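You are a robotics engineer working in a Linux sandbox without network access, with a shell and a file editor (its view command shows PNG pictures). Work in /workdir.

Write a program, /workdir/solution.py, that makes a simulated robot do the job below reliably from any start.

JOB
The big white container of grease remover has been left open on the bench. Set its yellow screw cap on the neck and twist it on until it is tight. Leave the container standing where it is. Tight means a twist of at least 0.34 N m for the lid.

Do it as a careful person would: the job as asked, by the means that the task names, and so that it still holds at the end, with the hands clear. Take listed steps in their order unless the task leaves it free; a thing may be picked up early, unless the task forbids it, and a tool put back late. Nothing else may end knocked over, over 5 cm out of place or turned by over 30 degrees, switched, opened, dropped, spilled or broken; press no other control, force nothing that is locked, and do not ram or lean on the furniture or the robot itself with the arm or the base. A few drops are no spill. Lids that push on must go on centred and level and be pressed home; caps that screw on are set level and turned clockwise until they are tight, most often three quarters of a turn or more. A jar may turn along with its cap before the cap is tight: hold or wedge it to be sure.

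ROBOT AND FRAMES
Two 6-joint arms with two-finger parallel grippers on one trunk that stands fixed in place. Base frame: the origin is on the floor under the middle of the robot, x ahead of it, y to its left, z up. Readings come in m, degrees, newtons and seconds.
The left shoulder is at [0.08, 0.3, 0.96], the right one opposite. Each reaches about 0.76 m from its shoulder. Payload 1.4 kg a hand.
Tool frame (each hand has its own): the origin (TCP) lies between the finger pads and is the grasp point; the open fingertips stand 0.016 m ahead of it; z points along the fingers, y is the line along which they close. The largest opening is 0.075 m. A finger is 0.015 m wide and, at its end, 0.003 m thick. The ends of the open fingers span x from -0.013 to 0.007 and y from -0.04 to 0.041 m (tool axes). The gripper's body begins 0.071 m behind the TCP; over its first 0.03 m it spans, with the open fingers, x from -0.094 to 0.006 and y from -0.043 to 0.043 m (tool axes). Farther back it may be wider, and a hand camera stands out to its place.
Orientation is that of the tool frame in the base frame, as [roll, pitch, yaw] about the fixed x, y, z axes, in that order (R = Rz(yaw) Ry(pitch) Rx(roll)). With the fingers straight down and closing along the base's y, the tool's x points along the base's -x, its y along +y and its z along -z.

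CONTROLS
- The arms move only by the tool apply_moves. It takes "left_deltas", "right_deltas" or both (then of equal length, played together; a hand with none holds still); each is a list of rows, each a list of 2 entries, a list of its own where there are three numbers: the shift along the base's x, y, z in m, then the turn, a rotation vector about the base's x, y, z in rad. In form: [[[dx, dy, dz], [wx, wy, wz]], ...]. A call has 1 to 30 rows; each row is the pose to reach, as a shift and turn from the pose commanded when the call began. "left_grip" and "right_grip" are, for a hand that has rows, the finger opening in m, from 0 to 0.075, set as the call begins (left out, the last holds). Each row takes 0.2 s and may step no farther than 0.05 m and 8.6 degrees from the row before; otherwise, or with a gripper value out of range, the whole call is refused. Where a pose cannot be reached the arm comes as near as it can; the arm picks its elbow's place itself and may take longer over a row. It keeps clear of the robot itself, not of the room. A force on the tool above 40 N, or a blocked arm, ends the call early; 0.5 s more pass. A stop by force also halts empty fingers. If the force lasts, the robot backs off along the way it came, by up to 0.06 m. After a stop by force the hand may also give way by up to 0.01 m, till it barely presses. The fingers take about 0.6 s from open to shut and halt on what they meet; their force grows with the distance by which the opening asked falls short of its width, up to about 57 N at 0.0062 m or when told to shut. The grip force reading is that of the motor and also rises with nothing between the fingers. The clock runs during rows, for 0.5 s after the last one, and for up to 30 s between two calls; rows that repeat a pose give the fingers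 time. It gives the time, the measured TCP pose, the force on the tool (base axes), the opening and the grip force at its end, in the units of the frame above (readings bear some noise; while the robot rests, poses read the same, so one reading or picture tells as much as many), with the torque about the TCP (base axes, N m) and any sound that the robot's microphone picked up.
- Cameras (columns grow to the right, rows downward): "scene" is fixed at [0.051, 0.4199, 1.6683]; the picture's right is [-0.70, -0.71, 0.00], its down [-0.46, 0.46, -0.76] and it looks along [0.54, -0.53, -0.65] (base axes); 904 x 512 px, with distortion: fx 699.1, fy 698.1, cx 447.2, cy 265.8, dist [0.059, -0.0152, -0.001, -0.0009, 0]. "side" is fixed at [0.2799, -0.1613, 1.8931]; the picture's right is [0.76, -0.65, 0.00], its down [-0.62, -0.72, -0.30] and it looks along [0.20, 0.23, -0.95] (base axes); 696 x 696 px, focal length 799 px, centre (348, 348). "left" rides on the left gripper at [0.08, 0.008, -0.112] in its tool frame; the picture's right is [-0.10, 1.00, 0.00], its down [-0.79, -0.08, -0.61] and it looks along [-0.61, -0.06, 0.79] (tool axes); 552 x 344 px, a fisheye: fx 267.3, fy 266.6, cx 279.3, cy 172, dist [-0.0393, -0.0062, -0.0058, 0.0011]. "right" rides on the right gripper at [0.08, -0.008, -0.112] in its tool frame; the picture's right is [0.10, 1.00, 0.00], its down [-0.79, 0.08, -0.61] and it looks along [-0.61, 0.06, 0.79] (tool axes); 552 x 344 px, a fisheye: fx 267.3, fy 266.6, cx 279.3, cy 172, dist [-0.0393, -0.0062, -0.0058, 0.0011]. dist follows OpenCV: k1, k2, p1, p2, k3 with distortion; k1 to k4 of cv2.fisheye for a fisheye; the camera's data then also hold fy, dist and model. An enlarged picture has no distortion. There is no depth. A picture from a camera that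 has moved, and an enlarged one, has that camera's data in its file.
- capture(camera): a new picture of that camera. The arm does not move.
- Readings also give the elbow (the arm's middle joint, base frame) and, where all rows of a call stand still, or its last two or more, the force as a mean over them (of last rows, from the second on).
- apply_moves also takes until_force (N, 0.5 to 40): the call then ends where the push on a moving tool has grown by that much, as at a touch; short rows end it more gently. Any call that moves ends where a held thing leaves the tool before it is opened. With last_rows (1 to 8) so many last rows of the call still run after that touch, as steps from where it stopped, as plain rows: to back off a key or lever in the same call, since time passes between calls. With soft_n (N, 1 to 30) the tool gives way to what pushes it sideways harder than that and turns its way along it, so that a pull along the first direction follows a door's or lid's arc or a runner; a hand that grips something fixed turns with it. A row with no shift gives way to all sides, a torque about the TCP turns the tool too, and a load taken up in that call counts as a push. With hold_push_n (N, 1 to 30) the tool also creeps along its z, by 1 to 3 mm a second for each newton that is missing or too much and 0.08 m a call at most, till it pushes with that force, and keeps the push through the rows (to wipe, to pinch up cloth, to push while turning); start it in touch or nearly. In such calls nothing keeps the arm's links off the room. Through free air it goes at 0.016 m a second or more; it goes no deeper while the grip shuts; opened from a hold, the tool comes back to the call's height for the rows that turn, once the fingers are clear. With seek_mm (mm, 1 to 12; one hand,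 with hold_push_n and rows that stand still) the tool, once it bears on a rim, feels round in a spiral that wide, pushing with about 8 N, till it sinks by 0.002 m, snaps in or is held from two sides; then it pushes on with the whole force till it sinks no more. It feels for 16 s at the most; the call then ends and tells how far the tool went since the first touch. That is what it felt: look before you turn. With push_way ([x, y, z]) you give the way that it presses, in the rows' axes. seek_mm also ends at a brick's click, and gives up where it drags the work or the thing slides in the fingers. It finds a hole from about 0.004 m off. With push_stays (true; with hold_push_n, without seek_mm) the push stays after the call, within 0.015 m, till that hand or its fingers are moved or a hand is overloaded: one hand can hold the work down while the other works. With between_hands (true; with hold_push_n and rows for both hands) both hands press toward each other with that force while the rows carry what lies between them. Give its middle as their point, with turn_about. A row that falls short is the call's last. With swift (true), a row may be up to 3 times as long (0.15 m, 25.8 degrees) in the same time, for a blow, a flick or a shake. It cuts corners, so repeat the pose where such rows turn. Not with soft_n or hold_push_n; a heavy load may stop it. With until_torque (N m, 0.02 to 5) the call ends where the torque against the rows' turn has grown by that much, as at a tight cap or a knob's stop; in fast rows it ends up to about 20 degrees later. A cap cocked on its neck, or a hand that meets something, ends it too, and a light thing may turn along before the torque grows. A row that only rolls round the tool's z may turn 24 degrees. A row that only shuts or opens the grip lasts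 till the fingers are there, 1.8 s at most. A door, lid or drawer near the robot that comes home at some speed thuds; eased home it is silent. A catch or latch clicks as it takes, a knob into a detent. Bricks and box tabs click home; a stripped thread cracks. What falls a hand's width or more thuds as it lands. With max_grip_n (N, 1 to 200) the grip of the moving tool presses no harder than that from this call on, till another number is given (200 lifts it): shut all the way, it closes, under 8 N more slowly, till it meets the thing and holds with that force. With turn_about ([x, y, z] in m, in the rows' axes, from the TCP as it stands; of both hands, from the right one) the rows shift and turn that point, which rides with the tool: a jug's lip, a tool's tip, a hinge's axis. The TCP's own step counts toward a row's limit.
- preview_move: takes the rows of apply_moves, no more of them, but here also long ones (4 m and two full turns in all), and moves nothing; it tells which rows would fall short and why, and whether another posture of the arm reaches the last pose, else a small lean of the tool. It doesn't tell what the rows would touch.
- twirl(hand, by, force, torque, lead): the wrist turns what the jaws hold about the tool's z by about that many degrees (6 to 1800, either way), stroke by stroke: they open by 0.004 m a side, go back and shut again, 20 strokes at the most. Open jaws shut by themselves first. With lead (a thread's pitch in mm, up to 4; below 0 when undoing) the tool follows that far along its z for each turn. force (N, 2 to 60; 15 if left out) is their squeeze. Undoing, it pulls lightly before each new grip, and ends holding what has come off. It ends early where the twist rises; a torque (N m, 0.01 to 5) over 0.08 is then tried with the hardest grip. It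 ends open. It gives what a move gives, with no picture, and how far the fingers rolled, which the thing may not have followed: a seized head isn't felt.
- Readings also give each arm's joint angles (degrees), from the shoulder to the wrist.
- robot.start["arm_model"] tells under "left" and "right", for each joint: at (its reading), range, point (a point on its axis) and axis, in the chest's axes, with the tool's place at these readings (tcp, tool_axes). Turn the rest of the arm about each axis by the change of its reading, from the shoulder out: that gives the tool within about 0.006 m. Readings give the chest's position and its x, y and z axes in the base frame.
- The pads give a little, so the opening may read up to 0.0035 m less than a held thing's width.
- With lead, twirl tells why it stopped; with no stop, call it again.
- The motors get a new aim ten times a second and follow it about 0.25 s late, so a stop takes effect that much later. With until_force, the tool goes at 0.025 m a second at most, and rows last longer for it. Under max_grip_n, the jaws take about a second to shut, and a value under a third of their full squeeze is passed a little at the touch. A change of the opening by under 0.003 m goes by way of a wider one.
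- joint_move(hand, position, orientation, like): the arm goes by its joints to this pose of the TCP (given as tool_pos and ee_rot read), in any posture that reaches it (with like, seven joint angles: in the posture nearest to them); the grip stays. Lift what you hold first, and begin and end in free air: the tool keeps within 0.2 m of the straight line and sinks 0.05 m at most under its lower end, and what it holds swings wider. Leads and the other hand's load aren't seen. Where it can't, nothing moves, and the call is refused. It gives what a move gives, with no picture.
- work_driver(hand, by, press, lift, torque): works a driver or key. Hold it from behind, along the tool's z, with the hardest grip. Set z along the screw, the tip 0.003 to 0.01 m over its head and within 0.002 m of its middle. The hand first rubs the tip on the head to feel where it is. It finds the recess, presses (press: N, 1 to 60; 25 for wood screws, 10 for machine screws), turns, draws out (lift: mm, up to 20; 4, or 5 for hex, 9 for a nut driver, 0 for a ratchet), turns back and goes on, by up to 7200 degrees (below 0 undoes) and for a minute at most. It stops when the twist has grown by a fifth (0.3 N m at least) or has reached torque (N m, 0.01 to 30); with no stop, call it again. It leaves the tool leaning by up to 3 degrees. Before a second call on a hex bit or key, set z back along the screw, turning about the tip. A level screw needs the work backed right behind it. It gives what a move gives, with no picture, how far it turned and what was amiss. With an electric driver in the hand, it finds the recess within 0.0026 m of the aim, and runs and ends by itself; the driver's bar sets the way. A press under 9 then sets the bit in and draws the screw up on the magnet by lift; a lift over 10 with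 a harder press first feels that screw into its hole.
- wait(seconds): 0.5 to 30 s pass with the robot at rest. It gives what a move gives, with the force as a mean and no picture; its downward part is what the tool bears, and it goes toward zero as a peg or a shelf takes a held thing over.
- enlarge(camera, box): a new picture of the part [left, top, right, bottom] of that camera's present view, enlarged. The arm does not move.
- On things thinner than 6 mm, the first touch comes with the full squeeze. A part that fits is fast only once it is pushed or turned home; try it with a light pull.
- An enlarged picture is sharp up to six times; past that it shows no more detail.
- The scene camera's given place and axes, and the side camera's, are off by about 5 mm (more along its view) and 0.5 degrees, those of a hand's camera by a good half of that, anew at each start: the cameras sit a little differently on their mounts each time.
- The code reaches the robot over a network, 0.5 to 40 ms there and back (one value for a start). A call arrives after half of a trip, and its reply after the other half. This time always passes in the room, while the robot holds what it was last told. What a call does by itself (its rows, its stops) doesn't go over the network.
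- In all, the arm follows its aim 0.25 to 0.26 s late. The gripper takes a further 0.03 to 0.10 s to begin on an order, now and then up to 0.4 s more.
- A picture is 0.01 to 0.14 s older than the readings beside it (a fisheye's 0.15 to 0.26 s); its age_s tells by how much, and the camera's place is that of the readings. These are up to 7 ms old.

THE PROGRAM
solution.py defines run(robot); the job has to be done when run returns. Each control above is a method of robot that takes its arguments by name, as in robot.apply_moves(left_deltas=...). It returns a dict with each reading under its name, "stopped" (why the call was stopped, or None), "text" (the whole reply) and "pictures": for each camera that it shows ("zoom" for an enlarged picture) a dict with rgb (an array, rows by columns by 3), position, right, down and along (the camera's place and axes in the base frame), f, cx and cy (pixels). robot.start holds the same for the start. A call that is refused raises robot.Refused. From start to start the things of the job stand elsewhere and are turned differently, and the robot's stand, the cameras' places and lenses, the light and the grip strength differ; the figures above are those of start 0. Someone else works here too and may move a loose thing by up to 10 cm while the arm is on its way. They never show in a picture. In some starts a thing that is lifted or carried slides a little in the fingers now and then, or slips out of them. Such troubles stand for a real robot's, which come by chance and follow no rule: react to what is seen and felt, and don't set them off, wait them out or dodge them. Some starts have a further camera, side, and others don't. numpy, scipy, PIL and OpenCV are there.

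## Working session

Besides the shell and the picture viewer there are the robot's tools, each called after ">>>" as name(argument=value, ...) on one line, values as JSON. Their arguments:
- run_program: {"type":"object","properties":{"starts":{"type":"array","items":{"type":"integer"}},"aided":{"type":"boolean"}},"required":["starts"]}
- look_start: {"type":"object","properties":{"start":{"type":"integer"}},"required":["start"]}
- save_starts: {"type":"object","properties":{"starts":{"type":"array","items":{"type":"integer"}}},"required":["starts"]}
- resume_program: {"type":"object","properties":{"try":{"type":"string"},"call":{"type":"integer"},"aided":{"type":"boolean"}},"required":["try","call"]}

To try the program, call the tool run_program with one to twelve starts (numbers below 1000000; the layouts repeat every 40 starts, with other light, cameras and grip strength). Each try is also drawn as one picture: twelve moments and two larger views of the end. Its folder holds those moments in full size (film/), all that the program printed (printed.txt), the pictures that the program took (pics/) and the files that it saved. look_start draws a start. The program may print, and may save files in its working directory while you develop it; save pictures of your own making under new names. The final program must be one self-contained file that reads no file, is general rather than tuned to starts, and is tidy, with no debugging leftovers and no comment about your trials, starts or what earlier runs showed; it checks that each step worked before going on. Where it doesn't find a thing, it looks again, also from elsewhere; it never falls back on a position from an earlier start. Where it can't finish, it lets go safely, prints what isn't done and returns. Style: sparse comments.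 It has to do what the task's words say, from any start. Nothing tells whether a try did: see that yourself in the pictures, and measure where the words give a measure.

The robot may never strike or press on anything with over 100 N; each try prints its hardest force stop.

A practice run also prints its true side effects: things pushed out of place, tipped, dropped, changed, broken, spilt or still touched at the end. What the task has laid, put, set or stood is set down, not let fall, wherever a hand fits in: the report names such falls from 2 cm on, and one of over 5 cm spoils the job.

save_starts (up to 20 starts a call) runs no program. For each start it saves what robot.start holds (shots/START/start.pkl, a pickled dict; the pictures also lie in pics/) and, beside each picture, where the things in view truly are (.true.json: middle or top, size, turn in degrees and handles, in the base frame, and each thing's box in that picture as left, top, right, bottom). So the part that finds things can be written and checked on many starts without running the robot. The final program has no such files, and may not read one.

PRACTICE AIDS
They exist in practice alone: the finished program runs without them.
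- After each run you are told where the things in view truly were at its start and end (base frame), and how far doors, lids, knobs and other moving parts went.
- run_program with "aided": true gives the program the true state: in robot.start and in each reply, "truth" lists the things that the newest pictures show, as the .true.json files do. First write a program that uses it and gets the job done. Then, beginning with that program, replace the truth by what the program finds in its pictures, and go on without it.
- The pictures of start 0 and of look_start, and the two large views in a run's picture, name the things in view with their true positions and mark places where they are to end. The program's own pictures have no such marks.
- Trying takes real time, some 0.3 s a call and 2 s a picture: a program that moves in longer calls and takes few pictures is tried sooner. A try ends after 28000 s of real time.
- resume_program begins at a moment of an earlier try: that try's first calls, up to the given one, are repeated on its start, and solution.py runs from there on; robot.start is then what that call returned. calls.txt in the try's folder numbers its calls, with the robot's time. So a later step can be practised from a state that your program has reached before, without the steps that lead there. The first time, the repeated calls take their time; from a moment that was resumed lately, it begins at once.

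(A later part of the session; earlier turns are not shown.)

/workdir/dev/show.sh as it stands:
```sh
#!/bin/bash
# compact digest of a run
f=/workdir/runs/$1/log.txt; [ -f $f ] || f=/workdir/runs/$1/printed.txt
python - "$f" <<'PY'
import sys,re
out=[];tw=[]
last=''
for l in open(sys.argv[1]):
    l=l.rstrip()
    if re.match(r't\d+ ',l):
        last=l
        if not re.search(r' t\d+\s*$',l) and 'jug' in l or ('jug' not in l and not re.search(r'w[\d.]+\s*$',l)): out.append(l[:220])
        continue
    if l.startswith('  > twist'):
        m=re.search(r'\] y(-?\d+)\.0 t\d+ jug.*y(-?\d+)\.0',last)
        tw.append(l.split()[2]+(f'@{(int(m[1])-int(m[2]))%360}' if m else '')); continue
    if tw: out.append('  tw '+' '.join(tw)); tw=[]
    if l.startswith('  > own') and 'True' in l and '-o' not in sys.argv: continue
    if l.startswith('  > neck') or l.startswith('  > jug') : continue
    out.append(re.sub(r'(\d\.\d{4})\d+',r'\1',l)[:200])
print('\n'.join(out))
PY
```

>>> run_program(starts=[0,4,20,23,24,7,12,17,21,28,31,35], aided=true)

```text
start 0: the program ran to its end; ended at 280 s after 245 calls; force stops 0; side effects: none; picture: runs/031_start0/film.png
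truly, at the start (base frame, m): grease remover container middle [0.601, 0.112, 0.941], turned 92.0 degrees; lid middle [0.58, -0.046, 0.811], turned -90.0 degrees; tool drawer middle [0.653, -0.18, 0.687], slid to 0.0 (shut 0.0, open 0.36); inspection pad middle [0.812, -0.2, 0.804], turned -87.0 degrees
truly, at the end (base frame, m): grease remover container middle [0.603, 0.112, 0.941], turned 86.0 degrees; lid middle [0.603, 0.112, 1.076], turned -35.0 degrees; tool drawer middle [0.653, -0.18, 0.687], slid to 0.0 (shut 0.0, open 0.36); inspection pad middle [0.812, -0.2, 0.804], turned -87.0 degrees
truly, parts that move: tool drawer slides from 0 (shut) to 360 (open) mm: 0 at the start, 0 to 0 on the way, 0 at the end; height gauge lever turns from 0 (shut) to 60 (open) degrees: -0 at the start, -0 to -0 on the way, -0 at the end; gauge platen slides from 0 (shut) to 55 (open) mm: -0 at the start, -0 to -0 on the way, -0 at the end; height gauge zero button slides from 0 (shut) to 4 (open) mm: -0 at the start, -0 to -0 on the way, -0 at the end
Done: the cap is on the container and tight.

start 4: the program ran to its end; ended at 308 s after 263 calls; force stops 0; side effects: none; picture: runs/031_start4/film.png
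truly, at the start (base frame, m): grease remover container middle [0.744, 0.12, 0.941], turned 173.0 degrees; lid middle [0.667, -0.09, 0.811], turned -90.0 degrees; tool drawer middle [0.703, -0.13, 0.687], slid to 0.0 (shut 0.0, open 0.36)
truly, at the end (base frame, m): grease remover container middle [0.754, 0.126, 0.941], turned 146.0 degrees; tool drawer middle [0.703, -0.13, 0.687], slid to 0.0 (shut 0.0, open 0.36); lid middle [0.754, 0.126, 1.076], turned -21.0 degrees
truly, parts that move: tool drawer slides from 0 (shut) to 360 (open) mm: 0 at the start, 0 to 0 on the way, 0 at the end; height gauge lever turns from 0 (shut) to 60 (open) degrees: -0 at the start, -0 to -0 on the way, -0 at the end; gauge platen slides from 0 (shut) to 55 (open) mm: -0 at the start, -0 to -0 on the way, -0 at the end; air valve turns from 0 (shut) to 90 (open) degrees: 0 at the start, 0 to 0 on the way, 0 at the end; gauge start button slides from 0 (shut) to 4 (open) mm: -0 at the start, -0 to -0 on the way, -0 at the end; mastering button slides from 0 (shut) to 4 (open) mm: -0 at the start, -0 to -0 on the way, -0 at the end; height gauge zero button slides from 0 (shut) to 4 (open) mm: -0 at the start, -0 to -0 on the way, -0 at the end; reset button slides from 0 (shut) to 4 (open) mm: -0 at the start, -0 to -0 on the way, -0 at the end
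Done: the cap is on the container and tight.

start 20: the program ran to its end; ended at 309 s after 268 calls; force stops 0; side effects: none; picture: runs/031_start20/film.png
truly, at the start (base frame, m): grease remover container middle [0.718, 0.082, 0.941], turned 74.0 degrees; lid middle [0.727, -0.14, 0.811], turned -90.0 degrees; tool drawer middle [0.703, -0.18, 0.687], slid to 0.0 (shut 0.0, open 0.36)
truly, at the end (base frame, m): grease remover container middle [0.728, 0.086, 0.941], turned 58.0 degrees; tool drawer middle [0.703, -0.18, 0.687], slid to 0.0 (shut 0.0, open 0.36); lid middle [0.728, 0.086, 1.076], turned -11.0 degrees
truly, parts that move: tool drawer slides from 0 (shut) to 360 (open) mm: 0 at the start, 0 to 0 on the way, 0 at the end; height gauge lever turns from 0 (shut) to 60 (open) degrees: -0 at the start, -0 to -0 on the way, -0 at the end; gauge platen slides from 0 (shut) to 55 (open) mm: -0 at the start, -0 to -0 on the way, -0 at the end; air valve turns from 0 (shut) to 90 (open) degrees: 0 at the start, 0 to 0 on the way, 0 at the end; gauge start button slides from 0 (shut) to 4 (open) mm: -0 at the start, -0 to -0 on the way, -0 at the end; mastering button slides from 0 (shut) to 4 (open) mm: -0 at the start, -0 to -0 on the way, -0 at the end; reset button slides from 0 (shut) to 4 (open) mm: -0 at the start, -0 to -0 on the way, -0 at the end; height gauge zero button slides from 0 (shut) to 4 (open) mm: -0 at the start, -0 to -0 on the way, -0 at the end
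Done: the cap is on the container and tight.

start 23: the program ran to its end; ended at 314 s after 272 calls; force stops 0; side effects: none; picture: runs/031_start23/film.png
truly, at the start (base frame, m): grease remover container middle [0.722, 0.083, 0.941], turned -3.0 degrees; lid middle [0.728, -0.09, 0.811], turned -90.0 degrees; tool drawer middle [0.703, -0.13, 0.687], slid to 0.0 (shut 0.0, open 0.36)
truly, at the end (base frame, m): grease remover container middle [0.722, 0.083, 0.941], turned -12.0 degrees; tool drawer middle [0.703, -0.13, 0.687], slid to 0.0 (shut 0.0, open 0.36); lid middle [0.722, 0.083, 1.076], turned -8.0 degrees
truly, parts that move: tool drawer slides from 0 (shut) to 360 (open) mm: 0 at the start, 0 to 0 on the way, 0 at the end; height gauge lever turns from 0 (shut) to 60 (open) degrees: -0 at the start, -0 to -0 on the way, -0 at the end; gauge platen slides from 0 (shut) to 55 (open) mm: -0 at the start, -0 to -0 on the way, -0 at the end; air valve turns from 0 (shut) to 90 (open) degrees: 0 at the start, 0 to 0 on the way, 0 at the end; gauge start button slides from 0 (shut) to 4 (open) mm: -0 at the start, -0 to -0 on the way, -0 at the end; mastering button slides from 0 (shut) to 4 (open) mm: -0 at the start, -0 to -0 on the way, -0 at the end; reset button slides from 0 (shut) to 4 (open) mm: -0 at the start, -0 to -0 on the way, -0 at the end; height gauge zero button slides from 0 (shut) to 4 (open) mm: -0 at the start, -0 to -0 on the way, -0 at the end
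Setback: the cap is not where it was seen.
Done: the cap is on the container and tight.

start 24: the program ran to its end; ended at 290 s after 244 calls; force stops 0; side effects: none; picture: runs/031_start24/film.png
truly, at the start (base frame, m): grease remover container middle [0.586, 0.138, 0.941], turned -163.0 degrees; lid middle [0.58, 0.011, 0.811], turned -90.0 degrees; tool drawer middle [0.653, -0.08, 0.687], slid to 0.0 (shut 0.0, open 0.36)
truly, at the end (base frame, m): grease remover container middle [0.584, 0.137, 0.941], turned -168.0 degrees; lid middle [0.584, 0.137, 1.076], turned -45.0 degrees; tool drawer middle [0.653, -0.08, 0.687], slid to 0.0 (shut 0.0, open 0.36)
truly, parts that move: tool drawer slides from 0 (shut) to 360 (open) mm: 0 at the start, 0 to 0 on the way, 0 at the end; height gauge lever turns from 0 (shut) to 60 (open) degrees: -0 at the start, -0 to -0 on the way, -0 at the end; gauge platen slides from 0 (shut) to 55 (open) mm: -0 at the start, -0 to -0 on the way, -0 at the end; air valve turns from 0 (shut) to 90 (open) degrees: 0 at the start, 0 to 0 on the way, 0 at the end; height gauge zero button slides from 0 (shut) to 4 (open) mm: -0 at the start, -0 to -0 on the way, -0 at the end; gauge start button slides from 0 (shut) to 4 (open) mm: -0 at the start, -0 to -0 on the way, -0 at the end
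Done: the cap is on the container and tight.

start 7: the program ran to its end; ended at 285 s after 248 calls; force stops 0; side effects: none; picture: runs/031_start7/film.png
truly, at the start (base frame, m): grease remover container middle [0.641, -0.022, 0.941], turned 16.0 degrees; lid middle [0.58, -0.18, 0.811], turned -90.0 degrees; tool drawer middle [0.653, -0.18, 0.687], slid to 0.0 (shut 0.0, open 0.36); inspection pad middle [0.812, -0.2, 0.804], turned -87.0 degrees
truly, at the end (base frame, m): grease remover container middle [0.641, -0.025, 0.941], turned 12.0 degrees; tool drawer middle [0.653, -0.18, 0.687], slid to 0.0 (shut 0.0, open 0.36); lid middle [0.641, -0.025, 1.076], turned 32.0 degrees; inspection pad middle [0.812, -0.2, 0.804], turned -87.0 degrees
truly, parts that move: tool drawer slides from 0 (shut) to 360 (open) mm: 0 at the start, 0 to 0 on the way, 0 at the end; height gauge lever turns from 0 (shut) to 60 (open) degrees: -0 at the start, -0 to -0 on the way, -0 at the end; air valve turns from 0 (shut) to 90 (open) degrees: 0 at the start, 0 to 0 on the way, 0 at the end; gauge platen slides from 0 (shut) to 55 (open) mm: -0 at the start, -0 to -0 on the way, -0 at the end; mastering button slides from 0 (shut) to 4 (open) mm: -0 at the start, -0 to -0 on the way, -0 at the end; gauge start button slides from 0 (shut) to 4 (open) mm: -0 at the start, -0 to -0 on the way, -0 at the end; reset button slides from 0 (shut) to 4 (open) mm: -0 at the start, -0 to -0 on the way, -0 at the end; height gauge zero button slides from 0 (shut) to 4 (open) mm: -0 at the start, -0 to -0 on the way, -0 at the end
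Done: the cap is on the container and tight.

start 12: the program ran to its end; ended at 282 s after 247 calls; force stops 0; side effects: none; picture: runs/031_start12/film.png
truly, at the start (base frame, m): grease remover container middle [0.656, -0.075, 0.941], turned -169.0 degrees; lid middle [0.68, -0.283, 0.811], turned -90.0 degrees; tool drawer middle [0.753, -0.13, 0.687], slid to 0.0 (shut 0.0, open 0.36)
truly, at the end (base frame, m): grease remover container middle [0.656, -0.078, 0.941], turned -176.0 degrees; lid middle [0.656, -0.078, 1.076], turned 22.0 degrees; tool drawer middle [0.753, -0.13, 0.687], slid to 0.0 (shut 0.0, open 0.36)
truly, parts that move: tool drawer slides from 0 (shut) to 360 (open) mm: 0 at the start, 0 to 0 on the way, 0 at the end; air valve turns from 0 (shut) to 90 (open) degrees: 0 at the start, 0 to 0 on the way, 0 at the end; height gauge lever turns from 0 (shut) to 60 (open) degrees: -0 at the start, -0 to -0 on the way, -0 at the end; belt speed dial turns from 0 (shut) to 120 (open) degrees: 60 at the start, 60 to 60 on the way, 60 at the end; reset button slides from 0 (shut) to 4 (open) mm: -0 at the start, -0 to -0 on the way, -0 at the end; gauge platen slides from 0 (shut) to 55 (open) mm: -0 at the start, -0 to -0 on the way, -0 at the end
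Done: the cap is on the container and tight.

start 17: the program ran to its end; ended at 286 s after 253 calls; force stops 0; side effects: none; picture: runs/031_start17/film.png
truly, at the start (base frame, m): grease remover container middle [0.631, -0.032, 0.941], turned -46.0 degrees; lid middle [0.63, -0.188, 0.811], turned -90.0 degrees; tool drawer middle [0.703, -0.13, 0.687], slid to 0.0 (shut 0.0, open 0.36)
truly, at the end (base frame, m): grease remover container middle [0.631, -0.034, 0.941], turned -55.0 degrees; tool drawer middle [0.703, -0.13, 0.687], slid to 0.0 (shut 0.0, open 0.36); lid middle [0.631, -0.034, 1.076], turned -34.0 degrees
truly, parts that move: tool drawer slides from 0 (shut) to 360 (open) mm: 0 at the start, 0 to 0 on the way, 0 at the end; air valve turns from 0 (shut) to 90 (open) degrees: 0 at the start, 0 to 0 on the way, 0 at the end; height gauge lever turns from 0 (shut) to 60 (open) degrees: -0 at the start, -0 to -0 on the way, -0 at the end; gauge platen slides from 0 (shut) to 55 (open) mm: -0 at the start, -0 to -0 on the way, -0 at the end; reset button slides from 0 (shut) to 4 (open) mm: -0 at the start, -0 to -0 on the way, -0 at the end
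Done: the cap is on the container and tight.

start 21: the program ran to its end; ended at 288 s after 251 calls; force stops 0; side effects: none; picture: runs/031_start21/film.png
truly, at the start (base frame, m): grease remover container middle [0.649, -0.037, 0.941], turned 42.0 degrees; lid middle [0.63, -0.296, 0.811], turned -90.0 degrees; tool drawer middle [0.703, -0.18, 0.687], slid to 0.0 (shut 0.0, open 0.36)
truly, at the end (base frame, m): grease remover container middle [0.649, -0.039, 0.941], turned 33.0 degrees; tool drawer middle [0.703, -0.18, 0.687], slid to 0.0 (shut 0.0, open 0.36); lid middle [0.649, -0.039, 1.076], turned 12.0 degrees
truly, parts that move: tool drawer slides from 0 (shut) to 360 (open) mm: 0 at the start, 0 to 0 on the way, 0 at the end; air valve turns from 0 (shut) to 90 (open) degrees: 0 at the start, 0 to 0 on the way, 0 at the end; height gauge lever turns from 0 (shut) to 60 (open) degrees: -0 at the start, -0 to -0 on the way, -0 at the end; gauge platen slides from 0 (shut) to 55 (open) mm: -0 at the start, -0 to -0 on the way, -0 at the end; belt speed dial turns from 0 (shut) to 120 (open) degrees: 60 at the start, 60 to 60 on the way, 60 at the end
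Done: the cap is on the container and tight.

start 28: the program ran to its end; ended at 389 s after 325 calls; force stops 0; side effects: none; picture: runs/031_start28/film.png
truly, at the start (base frame, m): grease remover container middle [0.743, 0.077, 0.941], turned -175.0 degrees; lid middle [0.68, -0.075, 0.811], turned -90.0 degrees; tool drawer middle [0.753, -0.18, 0.687], slid to 0.0 (shut 0.0, open 0.36)
truly, at the end (base frame, m): grease remover container middle [0.748, 0.078, 0.941], turned 165.0 degrees; tool drawer middle [0.753, -0.18, 0.687], slid to 0.0 (shut 0.0, open 0.36); lid middle [0.748, 0.078, 1.076], turned -17.0 degrees
truly, parts that move: tool drawer slides from 0 (shut) to 360 (open) mm: 0 at the start, 0 to 0 on the way, 0 at the end; height gauge lever turns from 0 (shut) to 60 (open) degrees: -0 at the start, -0 to -0 on the way, -0 at the end; gauge platen slides from 0 (shut) to 55 (open) mm: -0 at the start, -0 to -0 on the way, -0 at the end; height gauge zero button slides from 0 (shut) to 4 (open) mm: -0 at the start, -0 to -0 on the way, -0 at the end
Setback: the cap is not seen on the neck.
Setback: the cap is not seen on the neck.
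Setback: the cap is not seen on the neck.
Done: the cap is on the container and tight.

start 31: the program ran to its end; ended at 253 s after 214 calls; force stops 0; side effects: none; picture: runs/031_start31/film.png
truly, at the start (base frame, m): grease remover container middle [0.671, 0.123, 0.941], turned -167.0 degrees; lid middle [0.535, -0.09, 0.811], turned -90.0 degrees; tool drawer middle [0.653, -0.13, 0.687], slid to 0.0 (shut 0.0, open 0.36); inspection pad middle [0.812, -0.15, 0.804], turned -87.0 degrees
truly, at the end (base frame, m): grease remover container middle [0.672, 0.124, 0.941], turned -174.0 degrees; tool drawer middle [0.653, -0.13, 0.687], slid to 0.0 (shut 0.0, open 0.36); lid middle [0.672, 0.124, 1.076], turned 8.0 degrees; inspection pad middle [0.812, -0.15, 0.804], turned -87.0 degrees
truly, parts that move: tool drawer slides from 0 (shut) to 360 (open) mm: 0 at the start, 0 to 0 on the way, 0 at the end; height gauge lever turns from 0 (shut) to 60 (open) degrees: -0 at the start, -0 to -0 on the way, -0 at the end; gauge platen slides from 0 (shut) to 55 (open) mm: -0 at the start, -0 to -0 on the way, -0 at the end; height gauge zero button slides from 0 (shut) to 4 (open) mm: -0 at the start, -0 to -0 on the way, -0 at the end; air valve turns from 0 (shut) to 90 (open) degrees: 0 at the start, 0 to 0 on the way, 0 at the end
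Done: the cap is on the container and tight.

start 35: the program ran to its end; ended at 314 s after 269 calls; force stops 0; side effects: none; picture: runs/031_start35/film.png
truly, at the start (base frame, m): grease remover container middle [0.709, 0.068, 0.941], turned 159.0 degrees; lid middle [0.63, -0.176, 0.811], turned -90.0 degrees; tool drawer middle [0.703, -0.18, 0.687], slid to 0.0 (shut 0.0, open 0.36)
truly, at the end (base frame, m): grease remover container middle [0.7, 0.061, 0.941], turned 147.0 degrees; tool drawer middle [0.703, -0.18, 0.687], slid to 0.0 (shut 0.0, open 0.36); lid middle [0.7, 0.061, 1.076], turned -8.0 degrees
truly, parts that move: tool drawer slides from 0 (shut) to 360 (open) mm: 0 at the start, 0 to 0 on the way, 0 at the end; height gauge lever turns from 0 (shut) to 60 (open) degrees: -0 at the start, -0 to -0 on the way, -0 at the end; gauge platen slides from 0 (shut) to 55 (open) mm: -0 at the start, -0 to -0 on the way, -0 at the end; air valve turns from 0 (shut) to 90 (open) degrees: 0 at the start, 0 to 0 on the way, 0 at the end; mastering button slides from 0 (shut) to 4 (open) mm: -0 at the start, -0 to -0 on the way, -0 at the end; gauge start button slides from 0 (shut) to 4 (open) mm: -0 at the start, -0 to -0 on the way, -0 at the end; reset button slides from 0 (shut) to 4 (open) mm: -0 at the start, -0 to -0 on the way, -0 at the end; height gauge zero button slides from 0 (shut) to 4 (open) mm: -0 at the start, -0 to -0 on the way, -0 at the end
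Setback: the cap is not where it was seen.
Done: the cap is on the container and tight.
```

```bash
cd /workdir; for s in 4 28; do echo "=== $s"; dev/show.sh 031_start$s | sed -n '/turning/,$p'; done
```

```text
=== 4
  > turning 3 15.3491 -44.6508
  > idle [0.05 0.05 0.08 0.04 0.07 0.03 0.07]
  tw -0.01@89 0.04@82 0.08@75 0.03@68 0.05@61 0.03@53 -0.02@46 0.01@39 -0.07@35
  > stroke 60.2068 0.0642 0.0 False
  tw 0.02@29 0.06@23 0.07@16 0.01@9 0.07@2 0.03@355 -0.02@347 -0.05@340 -0.03@335
  > stroke 120.4411 0.0692 0.0 False
  tw 0.04@330 0.08@323 0.02@316 -0.03@309 0.07@302 0.0@294 -0.04@287 0.06@281 0.03@275
  > stroke 180.0907 0.0692 0.0 False
  tw 0.04@269 0.06@262 0.1@255 0.01@249 0.03@242 -0.04@235 0.03@228 -0.02@222 -0.04@217
  > stroke 239.3269 0.0842 0.0 False
  tw -0.01@211 0.14@207 0.39@204 0.19@201 0.47@199 0.42@196 0.47@195 0.34@193 0.43@193 0.49@193 0.5@193
  > stroke 283.0831 0.4992 28.0 True
  tw 0.17@193 0.48@193 0.65@193
  > stroke 290.9296 0.5692 25 True
  > held True [0.99 0.95 0.25] [9.6 5.8 4.9] tilt [-0.3 -0.6] 0.7 err 0.16 surprise [ 9.6  5.8 -2.1] 0.7 lid rel[0 0 5] y-21.0 t0 jug[0.754 0.126] y146.0 t0
  > survey 0.5280 [0.7524 0.1282 1.071 ] 150 True None ['side', 'scene']
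Done: the cap is on the container and tight.
=== 28
  > turning 1 9.3982 -45.6017
  > own left False 0.33 [0.73   0.0795 1.081 ] d [-1.1  0.6  2. ] tilt [-1.2  1. ]
Setback: the cap is not seen on the neck.
  > survey 0.5740 [0.7372 0.0813 1.071 ] 186 True None ['side', 'scene']
  > calibrate left [-0.9  7.6  0.5] [-0.4 -0.7  0.3  0.8  0.5  0.5] [ 0.2 -0.1 -0.  -0.1 -0. ]
  > calibrate left [-0.6  0.2 -1.4] [-0.4 -0.8  0.4  1.1  0.5  0.6] [ 0. -0. -0. -0.  0.]
  > calibrate left [-2.1  1.2 -4. ] [-0.5 -1.1  0.3  3.2  0.6  2.1] [ 0.  -0.  -0.  -0.4 -0. ]
  > turning 1 12.0919 -47.9080
  > own left False 0.28 [0.7335 0.0808 1.0742] d [-0.7 -0.2 -4.1] tilt [0.1 1. ]
Setback: the cap is not seen on the neck.
  > survey 0.5740 [0.7372 0.0814 1.071 ] 186 True None ['side', 'scene']
  > calibrate left [-0.6  8.   0.7] [-0.4 -0.7  0.3  0.8  0.6  0.6] [ 0.2 -0.1 -0.  -0.1 -0. ]
  > calibrate left [-0.5  0.  -1.2] [-0.4 -0.7  0.5  0.8  0.6  0.4] [ 0. -0.  0.  0. -0.]
  > calibrate left [-2.9  0.5 -4.2] [-0.5 -1.1  0.2  3.4  0.6  1.9] [-0.   0.  -0.1 -0.5  0. ]
  > turning 1 12.0970 -47.9029
  > own left False 0.19 [0.7298 0.08   1.0714] d [-4.5  0.1 -7.3] tilt [0.2 0.2]
Setback: the cap is not seen on the neck.
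  > survey 0.5740 [0.7372 0.0814 1.071 ] 186 True None ['side', 'scene']
  > calibrate left [-1.1  8.   0.6] [-0.4 -0.8  0.2  1.1  0.6  0.6] [ 0.2 -0.1 -0.  -0.2 -0. ]
  > calibrate left [-0.6  0.2 -1.6] [-0.4 -0.8  0.4  1.3  0.6  0.3] [ 0.1 -0.   0.   0.   0. ]
  > calibrate left [-2.2  0.5 -4.2] [-0.5 -1.1  0.4  3.2  0.6  1.8] [ 0.  -0.  -0.  -0.3 -0. ]
  > turning 1 12.0965 -47.9034
  > idle [0.05 0.05 0.02 0.02 0.07 0.08 0.07]
  tw 0.07@73 0.03@66 0.03@59 0.06@52 0.09@46 0.03@38 0.03@31 -0.0@25 -0.06@20
  > stroke 60.4060 0.0735 0.0 False
  tw 0.05@14 0.02@8 0.04@0 0.07@354 0.05@347 0.07@340 -0.0@332 0.03@326 0.03@320
  > stroke 121.2126 0.0735 0.0 False
  tw 0.04@314 -0.03@307 0.03@300 0.12@295 0.09@287 0.04@280 0.07@274 0.09@266 0.09@261
  > stroke 182.3187 0.1035 0.0 False
  tw -0.0@254 0.02@247 0.06@241 0.06@234 0.03@226 0.05@220 -0.02@212 0.06@206 0.03@201
  > stroke 242.5410 0.1035 0.0 False
  tw 0.13@195 0.32@188 0.35@187 0.39@183 0.42@182 0.47@180 0.42@178 0.53@178
  > stroke 273.9730 0.4735 25.0 True
  tw 0.32@178 0.52@178 0.48@177
  > stroke 283.5306 0.4985 28 True
  > held True [0.44 0.97] [2.6 0.2 4.4] tilt [0.3 0.2] 0.4 err 0.24 surprise [ 2.6  0.2 -2.6] 0.4 lid rel[0 0 5] y-17.0 t0 jug[0.748 0.078] y165.0 t0
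  > survey 0.5740 [0.7406 0.0821 1.071 ] 168 True None ['side', 'scene']
Done: the cap is on the container and tight.
```

```bash
cd /workdir; for s in 23 35; do echo "=== $s"; grep -B9 "Setback" runs/031_start$s/log.txt | cut -c1-200; done; grep -c "out of reach" runs/031_*/log.txt; grep -l blocked runs/031_*/log.txt
```

```text
=== 23
  > held True [0.68 0.   0.72] [ 0.5 -1.1 30.3] tilt [-0.3  0.1] 0.3 err 0.26 surprise [ 0.1 -0.2 -0.4] 0.0 lid rel[0 -1 30] y-98.0 t1 jug[0.722 0.083] y-3.0 t0
t100 l n6 [0.7171 0.089  1.0906] [-18.8   0.2   0.4] F[-4  1  2] Mz0.03 w46.2 lid rel[0 0 14] y-98.0 t1 jug[0.722 0.083] y-3.0 t0  
  > held True [0.64 0.   0.72] [ 0.4  0.6 12.8] tilt [-0.7 -1.5] 1.6 err 0.27 surprise [0.  0.8 1. ] 1.7 lid rel[0 0 13] y-98.0 t1 jug[0.722 0.083] y-3.0 t0
t103 l n4 [0.7172 0.0888 1.0832] [-19.    0.7   0.9] F[0 0 5] Mz0.05 w46.2 lid rel[0 0 7] y-98.0 t0 jug[0.722 0.083] y-3.0 t0  
  > held True [0.67 0.   0.69] [0.3 0.3 7.4] tilt [-0.3 -0.6] 0.7 err 0.29 surprise [-0.1  0.7  1.9] 0.5 lid rel[0 0 7] y-98.0 t0 jug[0.722 0.083] y-3.0 t0
t105 l n3 [0.7172 0.0886 1.0847] [-19.2   0.5   1.4] F[-2  0  0] Mz0.03 w46.2 lid rel[0 0 7] y-98.0 t0 jug[0.722 0.083] y-3.0 t0  
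t106 l n1 [0.7166 0.0874 1.0844] [-19.4   0.5   1.4] F[-1  0  1] Mz0.02 w75.0 lid rel[0 0 7] y-98.0 t0 jug[0.722 0.083] y-3.0 t0  
  > checkpoint seated call 104
  > own left False 0.11 [0.7037 0.0997 1.0794] d [-15.5   6.1   1.6] tilt [-0.1 -0.3]
Setback: the cap is not where it was seen.
=== 35
  > held True [0.62 0.   0.55] [-0.2 -0.8 28.2] tilt [1.2 0.4] 1.3 err 0.24 surprise [ 0.5 -0.4 -1.1] 0.9 lid rel[0 -1 28] y-96.0 t1 jug[0.709 0.068] y159.0 t0
t93 l n6 [0.7011 0.0708 1.0941] [-17.7   0.4  -3. ] F[ 0 -1  2] Mz0.02 w46.3 lid rel[0 1 12] y-96.0 t1 jug[0.709 0.068] y159.0 t0  
  > held True [0.76 0.   0.56] [ 0.3  0.6 12. ] tilt [0.7 0.2] 0.7 err 0.22 surprise [0.4 0.4 1.4] 0.6 lid rel[0 1 12] y-96.0 t1 jug[0.709 0.068] y159.0 t0
t96 l n4 [0.7014 0.0701 1.0879] [-17.9   0.8  -2.5] F[-1  0  6] Mz-0.03 w46.3 lid rel[0 0 7] y-96.0 t0 jug[0.709 0.068] y159.0 t0  
  > held True [0.77 0.   0.55] [ 0.3 -0.   7.1] tilt [ 0.5 -0.4] 0.7 err 0.23 surprise [0.4 0.8 2.5] 0.2 lid rel[0 0 7] y-96.0 t0 jug[0.709 0.068] y159.0 t0
t99 l n3 [0.7014 0.0701 1.0898] [-18.2   0.7  -2.4] F[-4  1 -1] Mz0.06 w46.3 lid rel[0 0 7] y-96.0 t0 jug[0.709 0.068] y159.0 t0  
t100 l n1 [0.7013 0.0699 1.0897] [-18.1   0.7  -2.4] F[-4  1 -1] Mz-0.02 w75.1 lid rel[0 0 7] y-96.0 t0 jug[0.709 0.068] y159.0 t0  
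  > checkpoint seated call 97
  > own left True 0.4 [0.7254 0.069  1.1069] d [16.4 -0.6 26.7] tilt [ 0.3 -1.3]
Setback: the cap is not where it was seen.
runs/031_start0/log.txt:0
runs/031_start12/log.txt:0
runs/031_start17/log.txt:0
runs/031_start20/log.txt:0
runs/031_start21/log.txt:0
runs/031_start23/log.txt:0
runs/031_start24/log.txt:0
runs/031_start28/log.txt:0
runs/031_start31/log.txt:0
runs/031_start35/log.txt:0
runs/031_start4/log.txt:0
runs/031_start7/log.txt:0
```

```bash
cd /workdir; cat dev/pics.py; cat dev/common.py | head -40; ls runs/031_start23/pics | sed -n '40,70p' | tr '\n' ' '; echo; ls runs/031_start35/pics | grep png| tr '\n' ' '; echo;  ls runs/031_start28/pics | grep png| tr '\n' ' '; grep "own" runs/031_start28/log.txt | cut -c1-120
```

```text
import sys, glob, cv2, numpy as np
# pics.py cols height run:idx,idx ...
cols, H = int(sys.argv[1]), int(sys.argv[2]); ims=[]
for a in sys.argv[3:]:
    run, idx = a.split(':')
    for i in idx.split(','):
        f = glob.glob(f'/workdir/runs/{run}/{i}') if '.png' in i else glob.glob(f'/workdir/runs/{run}/pics/{int(i):03d}_*.png')
        im = cv2.imread(f[0]); k=H/im.shape[0]; im=cv2.resize(im,None,fx=k,fy=k,interpolation=cv2.INTER_AREA)[:H]
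        cv2.putText(im, run[4:]+' '+f[0].split('/')[-1][:-4], (3,14), 0, .45, (0,0,255), 1); ims.append(im)
rows=[np.hstack(ims[k:k+cols]) for k in range(0,len(ims),cols)]; W=max(r.shape[1] for r in rows)
cv2.imwrite('/workdir/dev/v.png', np.vstack([np.pad(r,((0,0),(0,W-r.shape[1]),(0,0))) for r in rows]))
import pickle, json, glob, numpy as np, cv2
def load(i):
    s=pickle.load(open(f'/workdir/shots/{i}/start.pkl','rb')); T={}
    for f in glob.glob(f'/workdir/shots/{i}/pics/*.true.json'):
        for t in json.load(open(f))['things']: T[t['name']]=t
    return s,T
def loadpic(f):
    c={k:(np.array(v) if isinstance(v,list) else v) for k,v in json.load(open(f[:-4]+'.json')).items()}
    c['rgb']=cv2.imread(f)[:,:,::-1].copy(); return c
def project(c,P):
    d=np.asarray(P,float)-c['position']; x,y,z=d@c['right'],d@c['down'],d@c['along']
    k=c.get('dist')
    if c.get('model')=='fisheye':
        r=np.hypot(x,y)+1e-12; t=np.arctan2(r,z); s=t*(1+k[0]*t**2+k[1]*t**4+k[2]*t**6+k[3]*t**8)/r; x,y=x*s,y*s
    else:
        x,y=x/z,y/z
        if k is not None:
            r=x*x+y*y; s=1+k[0]*r+k[1]*r*r+k[4]*r**3
            x,y=x*s+2*k[2]*x*y+k[3]*(r+2*x*x),y*s+k[2]*(r+2*y*y)+2*k[3]*x*y
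    return np.stack([c['cx']+c['f']*x,c['cy']+c.get('fy',c['f'])*y],-1)
def ortho(c,z,x0,x1,y0,y1,res):
    X,Y=np.meshgrid(np.arange(x1,x0,-res),np.arange(y1,y0,-res),indexing='ij')
    uv=project(c,np.stack([X,Y,np.full_like(X,z)],-1)).astype(np.float32)
    return cv2.remap(c['rgb'],uv[...,0],uv[...,1],cv2.INTER_LINEAR)
031_right.png 032_zoom.json 032_zoom.png 040_side.json 040_side.png 041_scene.json 041_scene.png 043_zoom.json 043_zoom.png 044_zoom.json 044_zoom.png 050_side.json 050_side.png 052_zoom.json 052_zoom.png 053_right.json 053_right.png 054_zoom.json 054_zoom.png 055_zoom.json 055_zoom.png 058_side.json 058_side.png 060_zoom.json 060_zoom.png 061_side.json 061_side.png 062_scene.json 062_scene.png 063_left.json 063_left.png 
000_left.png 000_right.png 000_scene.png 000_side.png 001_side.png 002_scene.png 003_zoom.png 004_zoom.png 007_side.png 009_zoom.png 010_side.png 011_scene.png 012_right.png 013_zoom.png 016_right.png 017_zoom.png 023_right.png 024_zoom.png 025_side.png 026_zoom.png 030_right.png 031_zoom.png 039_side.png 040_scene.png 042_zoom.png 043_zoom.png 048_side.png 050_zoom.png 051_right.png 052_zoom.png 053_zoom.png 056_side.png 058_zoom.png 059_side.png 060_left.png 061_zoom.png 065_left.png 066_zoom.png 072_left.png 073_zoom.png 074_side.png 075_zoom.png 080_left.png 081_zoom.png 082_zoom.png 084_zoom.png 085_zoom.png 086_zoom.png 090_zoom.png 091_zoom.png 092_zoom.png 095_zoom.png 096_zoom.png 097_zoom.png 101_zoom.png 102_zoom.png 103_zoom.png 106_zoom.png 107_zoom.png 108_zoom.png 113_left.png 114_zoom.png 123_side.png 124_scene.png 128_left.png 129_zoom.png 132_left.png 133_zoom.png 137_left.png 138_zoom.png 141_left.png 142_zoom.png 154_left.png 155_zoom.png 158_left.png 159_zoom.png 181_left.png 182_zoom.png 185_left.png 186_zoom.png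 208_left.png 209_zoom.png 212_left.png 213_zoom.png 234_left.png 235_zoom.png 238_left.png 239_zoom.png 260_left.png 261_zoom.png 264_left.png 265_zoom.png 280_left.png 281_zoom.png 284_left.png 285_zoom.png 299_zoom.png 300_zoom.png 302_side.png 303_scene.png 
000_left.png 000_right.png 000_scene.png 000_side.png 001_side.png 002_scene.png 003_zoom.png 004_zoom.png 007_side.png 009_zoom.png 010_scene.png 011_zoom.png 012_zoom.png 013_side.png 014_right.png 015_zoom.png 019_right.png 020_zoom.png 027_right.png 028_zoom.png 029_side.png 030_zoom.png 034_right.png 035_zoom.png 043_side.png 044_scene.png 046_zoom.png 047_zoom.png 052_side.png 054_zoom.png 055_scene.png 056_zoom.png 057_right.png 058_zoom.png 059_zoom.png 062_side.png 064_zoom.png 065_scene.png 066_zoom.png 067_side.png 068_left.png 069_zoom.png 073_left.png 074_zoom.png 080_left.png 081_zoom.png 082_side.png 083_zoom.png 084_scene.png 085_zoom.png 089_left.png 090_zoom.png 091_zoom.png 093_zoom.png 094_zoom.png 095_zoom.png 099_zoom.png 100_zoom.png 101_zoom.png 104_zoom.png 105_zoom.png 106_zoom.png 110_zoom.png 111_zoom.png 112_zoom.png 116_zoom.png 117_zoom.png 118_zoom.png 121_zoom.png 122_zoom.png 123_zoom.png 128_left.png 129_zoom.png 133_left.png 134_zoom.png 143_side.png 144_scene.png 148_left.png 149_zoom.png 152_left.png 153_zoom.png 156_left.png 157_zoom.png 161_left.png 162_zoom.png 168_side.png 169_scene.png 173_left.png 174_zoom.png 177_left.png 178_zoom.png 181_left.png 182_zoom.png 186_left.png 192_side.png 193_scene.png 196_left.png 197_zoom.png 201_left.png 202_zoom.png 205_left.png 206_zoom.png 209_left.png 210_zoom.png 221_left.png 222_zoom.png 226_left.png 227_zoom.png 245_left.png 246_zoom.png 250_left.png 251_zoom.png 269_left.png 270_zoom.png 273_left.png 274_zoom.png 293_left.png 294_zoom.png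 297_left.png 298_zoom.png 316_left.png 317_zoom.png 321_left.png 322_zoom.png 339_left.png 340_zoom.png 343_left.png 344_zoom.png 359_zoom.png 360_zoom.png 361_side.png 362_scene.png   > own right True 1.0 [ 0.6834 -0.0713  0.8154] d [  86.5   -3.8 -106.5] tilt [-0.8  0.4]
  > own right True 1.0 [ 0.673  -0.0684  0.8126] d [ 10.9   1.9 -46.9] tilt [0.3 0.2]
  > own right True 0.86 [ 0.6724 -0.0701  0.8401] d [ 3.6  0.1 -4.2] tilt [ 0.5 -0.3]
  > own right True 0.86 [ 0.6274 -0.0592  0.8371] d [ 3.3  0.3 -4.2] tilt [ 0.8 -0.4]
  > own left True 0.66 [ 0.6361 -0.0726  0.8118] d [118.   -4.4 -81.3] tilt [1.7 0.3]
  > own left True 0.83 [ 0.6247 -0.0702  0.8103] d [ 23.4  -1.9 -44.5] tilt [ 3.5 -0.3]
  > own left True 1.05 [ 0.6132 -0.07    0.918 ] d [-7.4 -3.9 -1.2] tilt [-0.3  1.9]
  > own left True 1.05 [0.6475 0.1036 1.121 ] d [-7.5 -3.7 -1.4] tilt [0.1 2. ]
  > own left True 0.87 [0.7352 0.0636 1.0719] d [-7.  -3.6 -1.3] tilt [-2.4  1.2]
  > own left False 0.33 [0.73   0.0795 1.081 ] d [-1.1  0.6  2. ] tilt [-1.2  1. ]
  > own left True 0.96 [0.7381 0.0736 1.0775] d [ 97.3  -7.3 -21. ] tilt [-0.5 -0.6]
  > own left True 0.97 [0.7378 0.0811 1.0794] d [49.3 -2.2 -2.6] tilt [-0.3 -0. ]
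  > own left True 0.75 [0.7394 0.0801 1.082 ] d [ 6.5 -1.2  3.3] tilt [-1.8 -1.6]
  > own left False 0.28 [0.7335 0.0808 1.0742] d [-0.7 -0.2 -4.1] tilt [0.1 1. ]
  > own left True 0.99 [0.7378 0.0734 1.0773] d [ 96.3  -9.2 -18.1] tilt [-0.4 -0.6]
  > own left True 0.91 [0.7377 0.0814 1.0792] d [49.1 -0.6 -4.2] tilt [-0.1  0.2]
  > own left True 0.73 [0.7401 0.0809 1.0822] d [5.9 0.3 3.4] tilt [-2.3 -1.5]
  > own left False 0.19 [0.7298 0.08   1.0714] d [-4.5  0.1 -7.3] tilt [0.2 0.2]
  > own left True 0.98 [0.7383 0.0733 1.0774] d [ 96.7  -7.4 -18.8] tilt [-0.6 -0.6]
  > own left True 0.93 [0.7378 0.0812 1.0796] d [48.3 -0.6 -4.6] tilt [-0.3  0.3]
  > own left True 0.75 [0.7394 0.0808 1.0822] d [5.1 0.9 1.6] tilt [-1.7 -1.5]
  > own left True 0.4 [0.7372 0.0802 1.078 ] d [ 4.2 -0.7 -1.3] tilt [ 0.  -0.4]
  > own left True 0.77 [0.737  0.0877 1.0788] d [-1.4  4.5  3.4] tilt [2.6 1.4]
  > own left True 0.38 [0.7363 0.0803 1.0774] d [ 2.7  0.6 -2.3] tilt [-0.3 -0.2]
  > own left True 0.75 [0.7363 0.0836 1.0794] d [ 6.4 -3.7  0.4] tilt [2.1 1.8]
  > own left True 0.39 [0.736  0.0801 1.0763] d [ 3.7  0.2 -2.5] tilt [-0.3 -0.2]
  > own left True 0.76 [0.7381 0.0841 1.0792] d [5.3 1.9 2. ] tilt [2.  1.5]
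  > own left True 0.41 [0.7381 0.081  1.0763] d [ 5.6  0.6 -1.5] tilt [ 1.  -0.5]
  > own left True 0.76 [0.7389 0.0856 1.0783] d [3.2 1.6 0.6] tilt [2.3 1.5]
  > own left True 0.47 [0.7398 0.082  1.0761] d [ 6.2  1.2 -1.6] tilt [ 0.8 -0.4]
  > own left True 0.75 [0.7396 0.0844 1.079 ] d [ 4.7 -1.3  1.7] tilt [1.6 0.6]
  > own left True 0.45 [0.7398 0.0824 1.0752] d [ 3.5  1.4 -3. ] tilt [ 0.7 -0.5]
  > own left True 0.82 [0.7405 0.0903 1.0746] d [-0.3  5.4 -6.3] tilt [3.2 2. ]
  > own left True 0.58 [0.7433 0.0828 1.0765] d [ 7.9 -0.5 -0.1] tilt [ 1.3 -2.4]
```

```bash
cd /workdir; ls runs/031_start23/pics | grep png | sed -n '60,75p' | tr '\n' ' '; python dev/pics.py 4 300 031_start28:129,134,162,186,206,210,222 031_start35:114,138,142 031_start23:120 2>&1 | tail -1
```

```text
110_zoom.png 114_zoom.png 115_zoom.png 116_zoom.png 120_left.png 130_side.png 131_scene.png 135_left.png 136_zoom.png 139_left.png 140_zoom.png 144_left.png 145_zoom.png 148_left.png 149_zoom.png 161_left.png 
```

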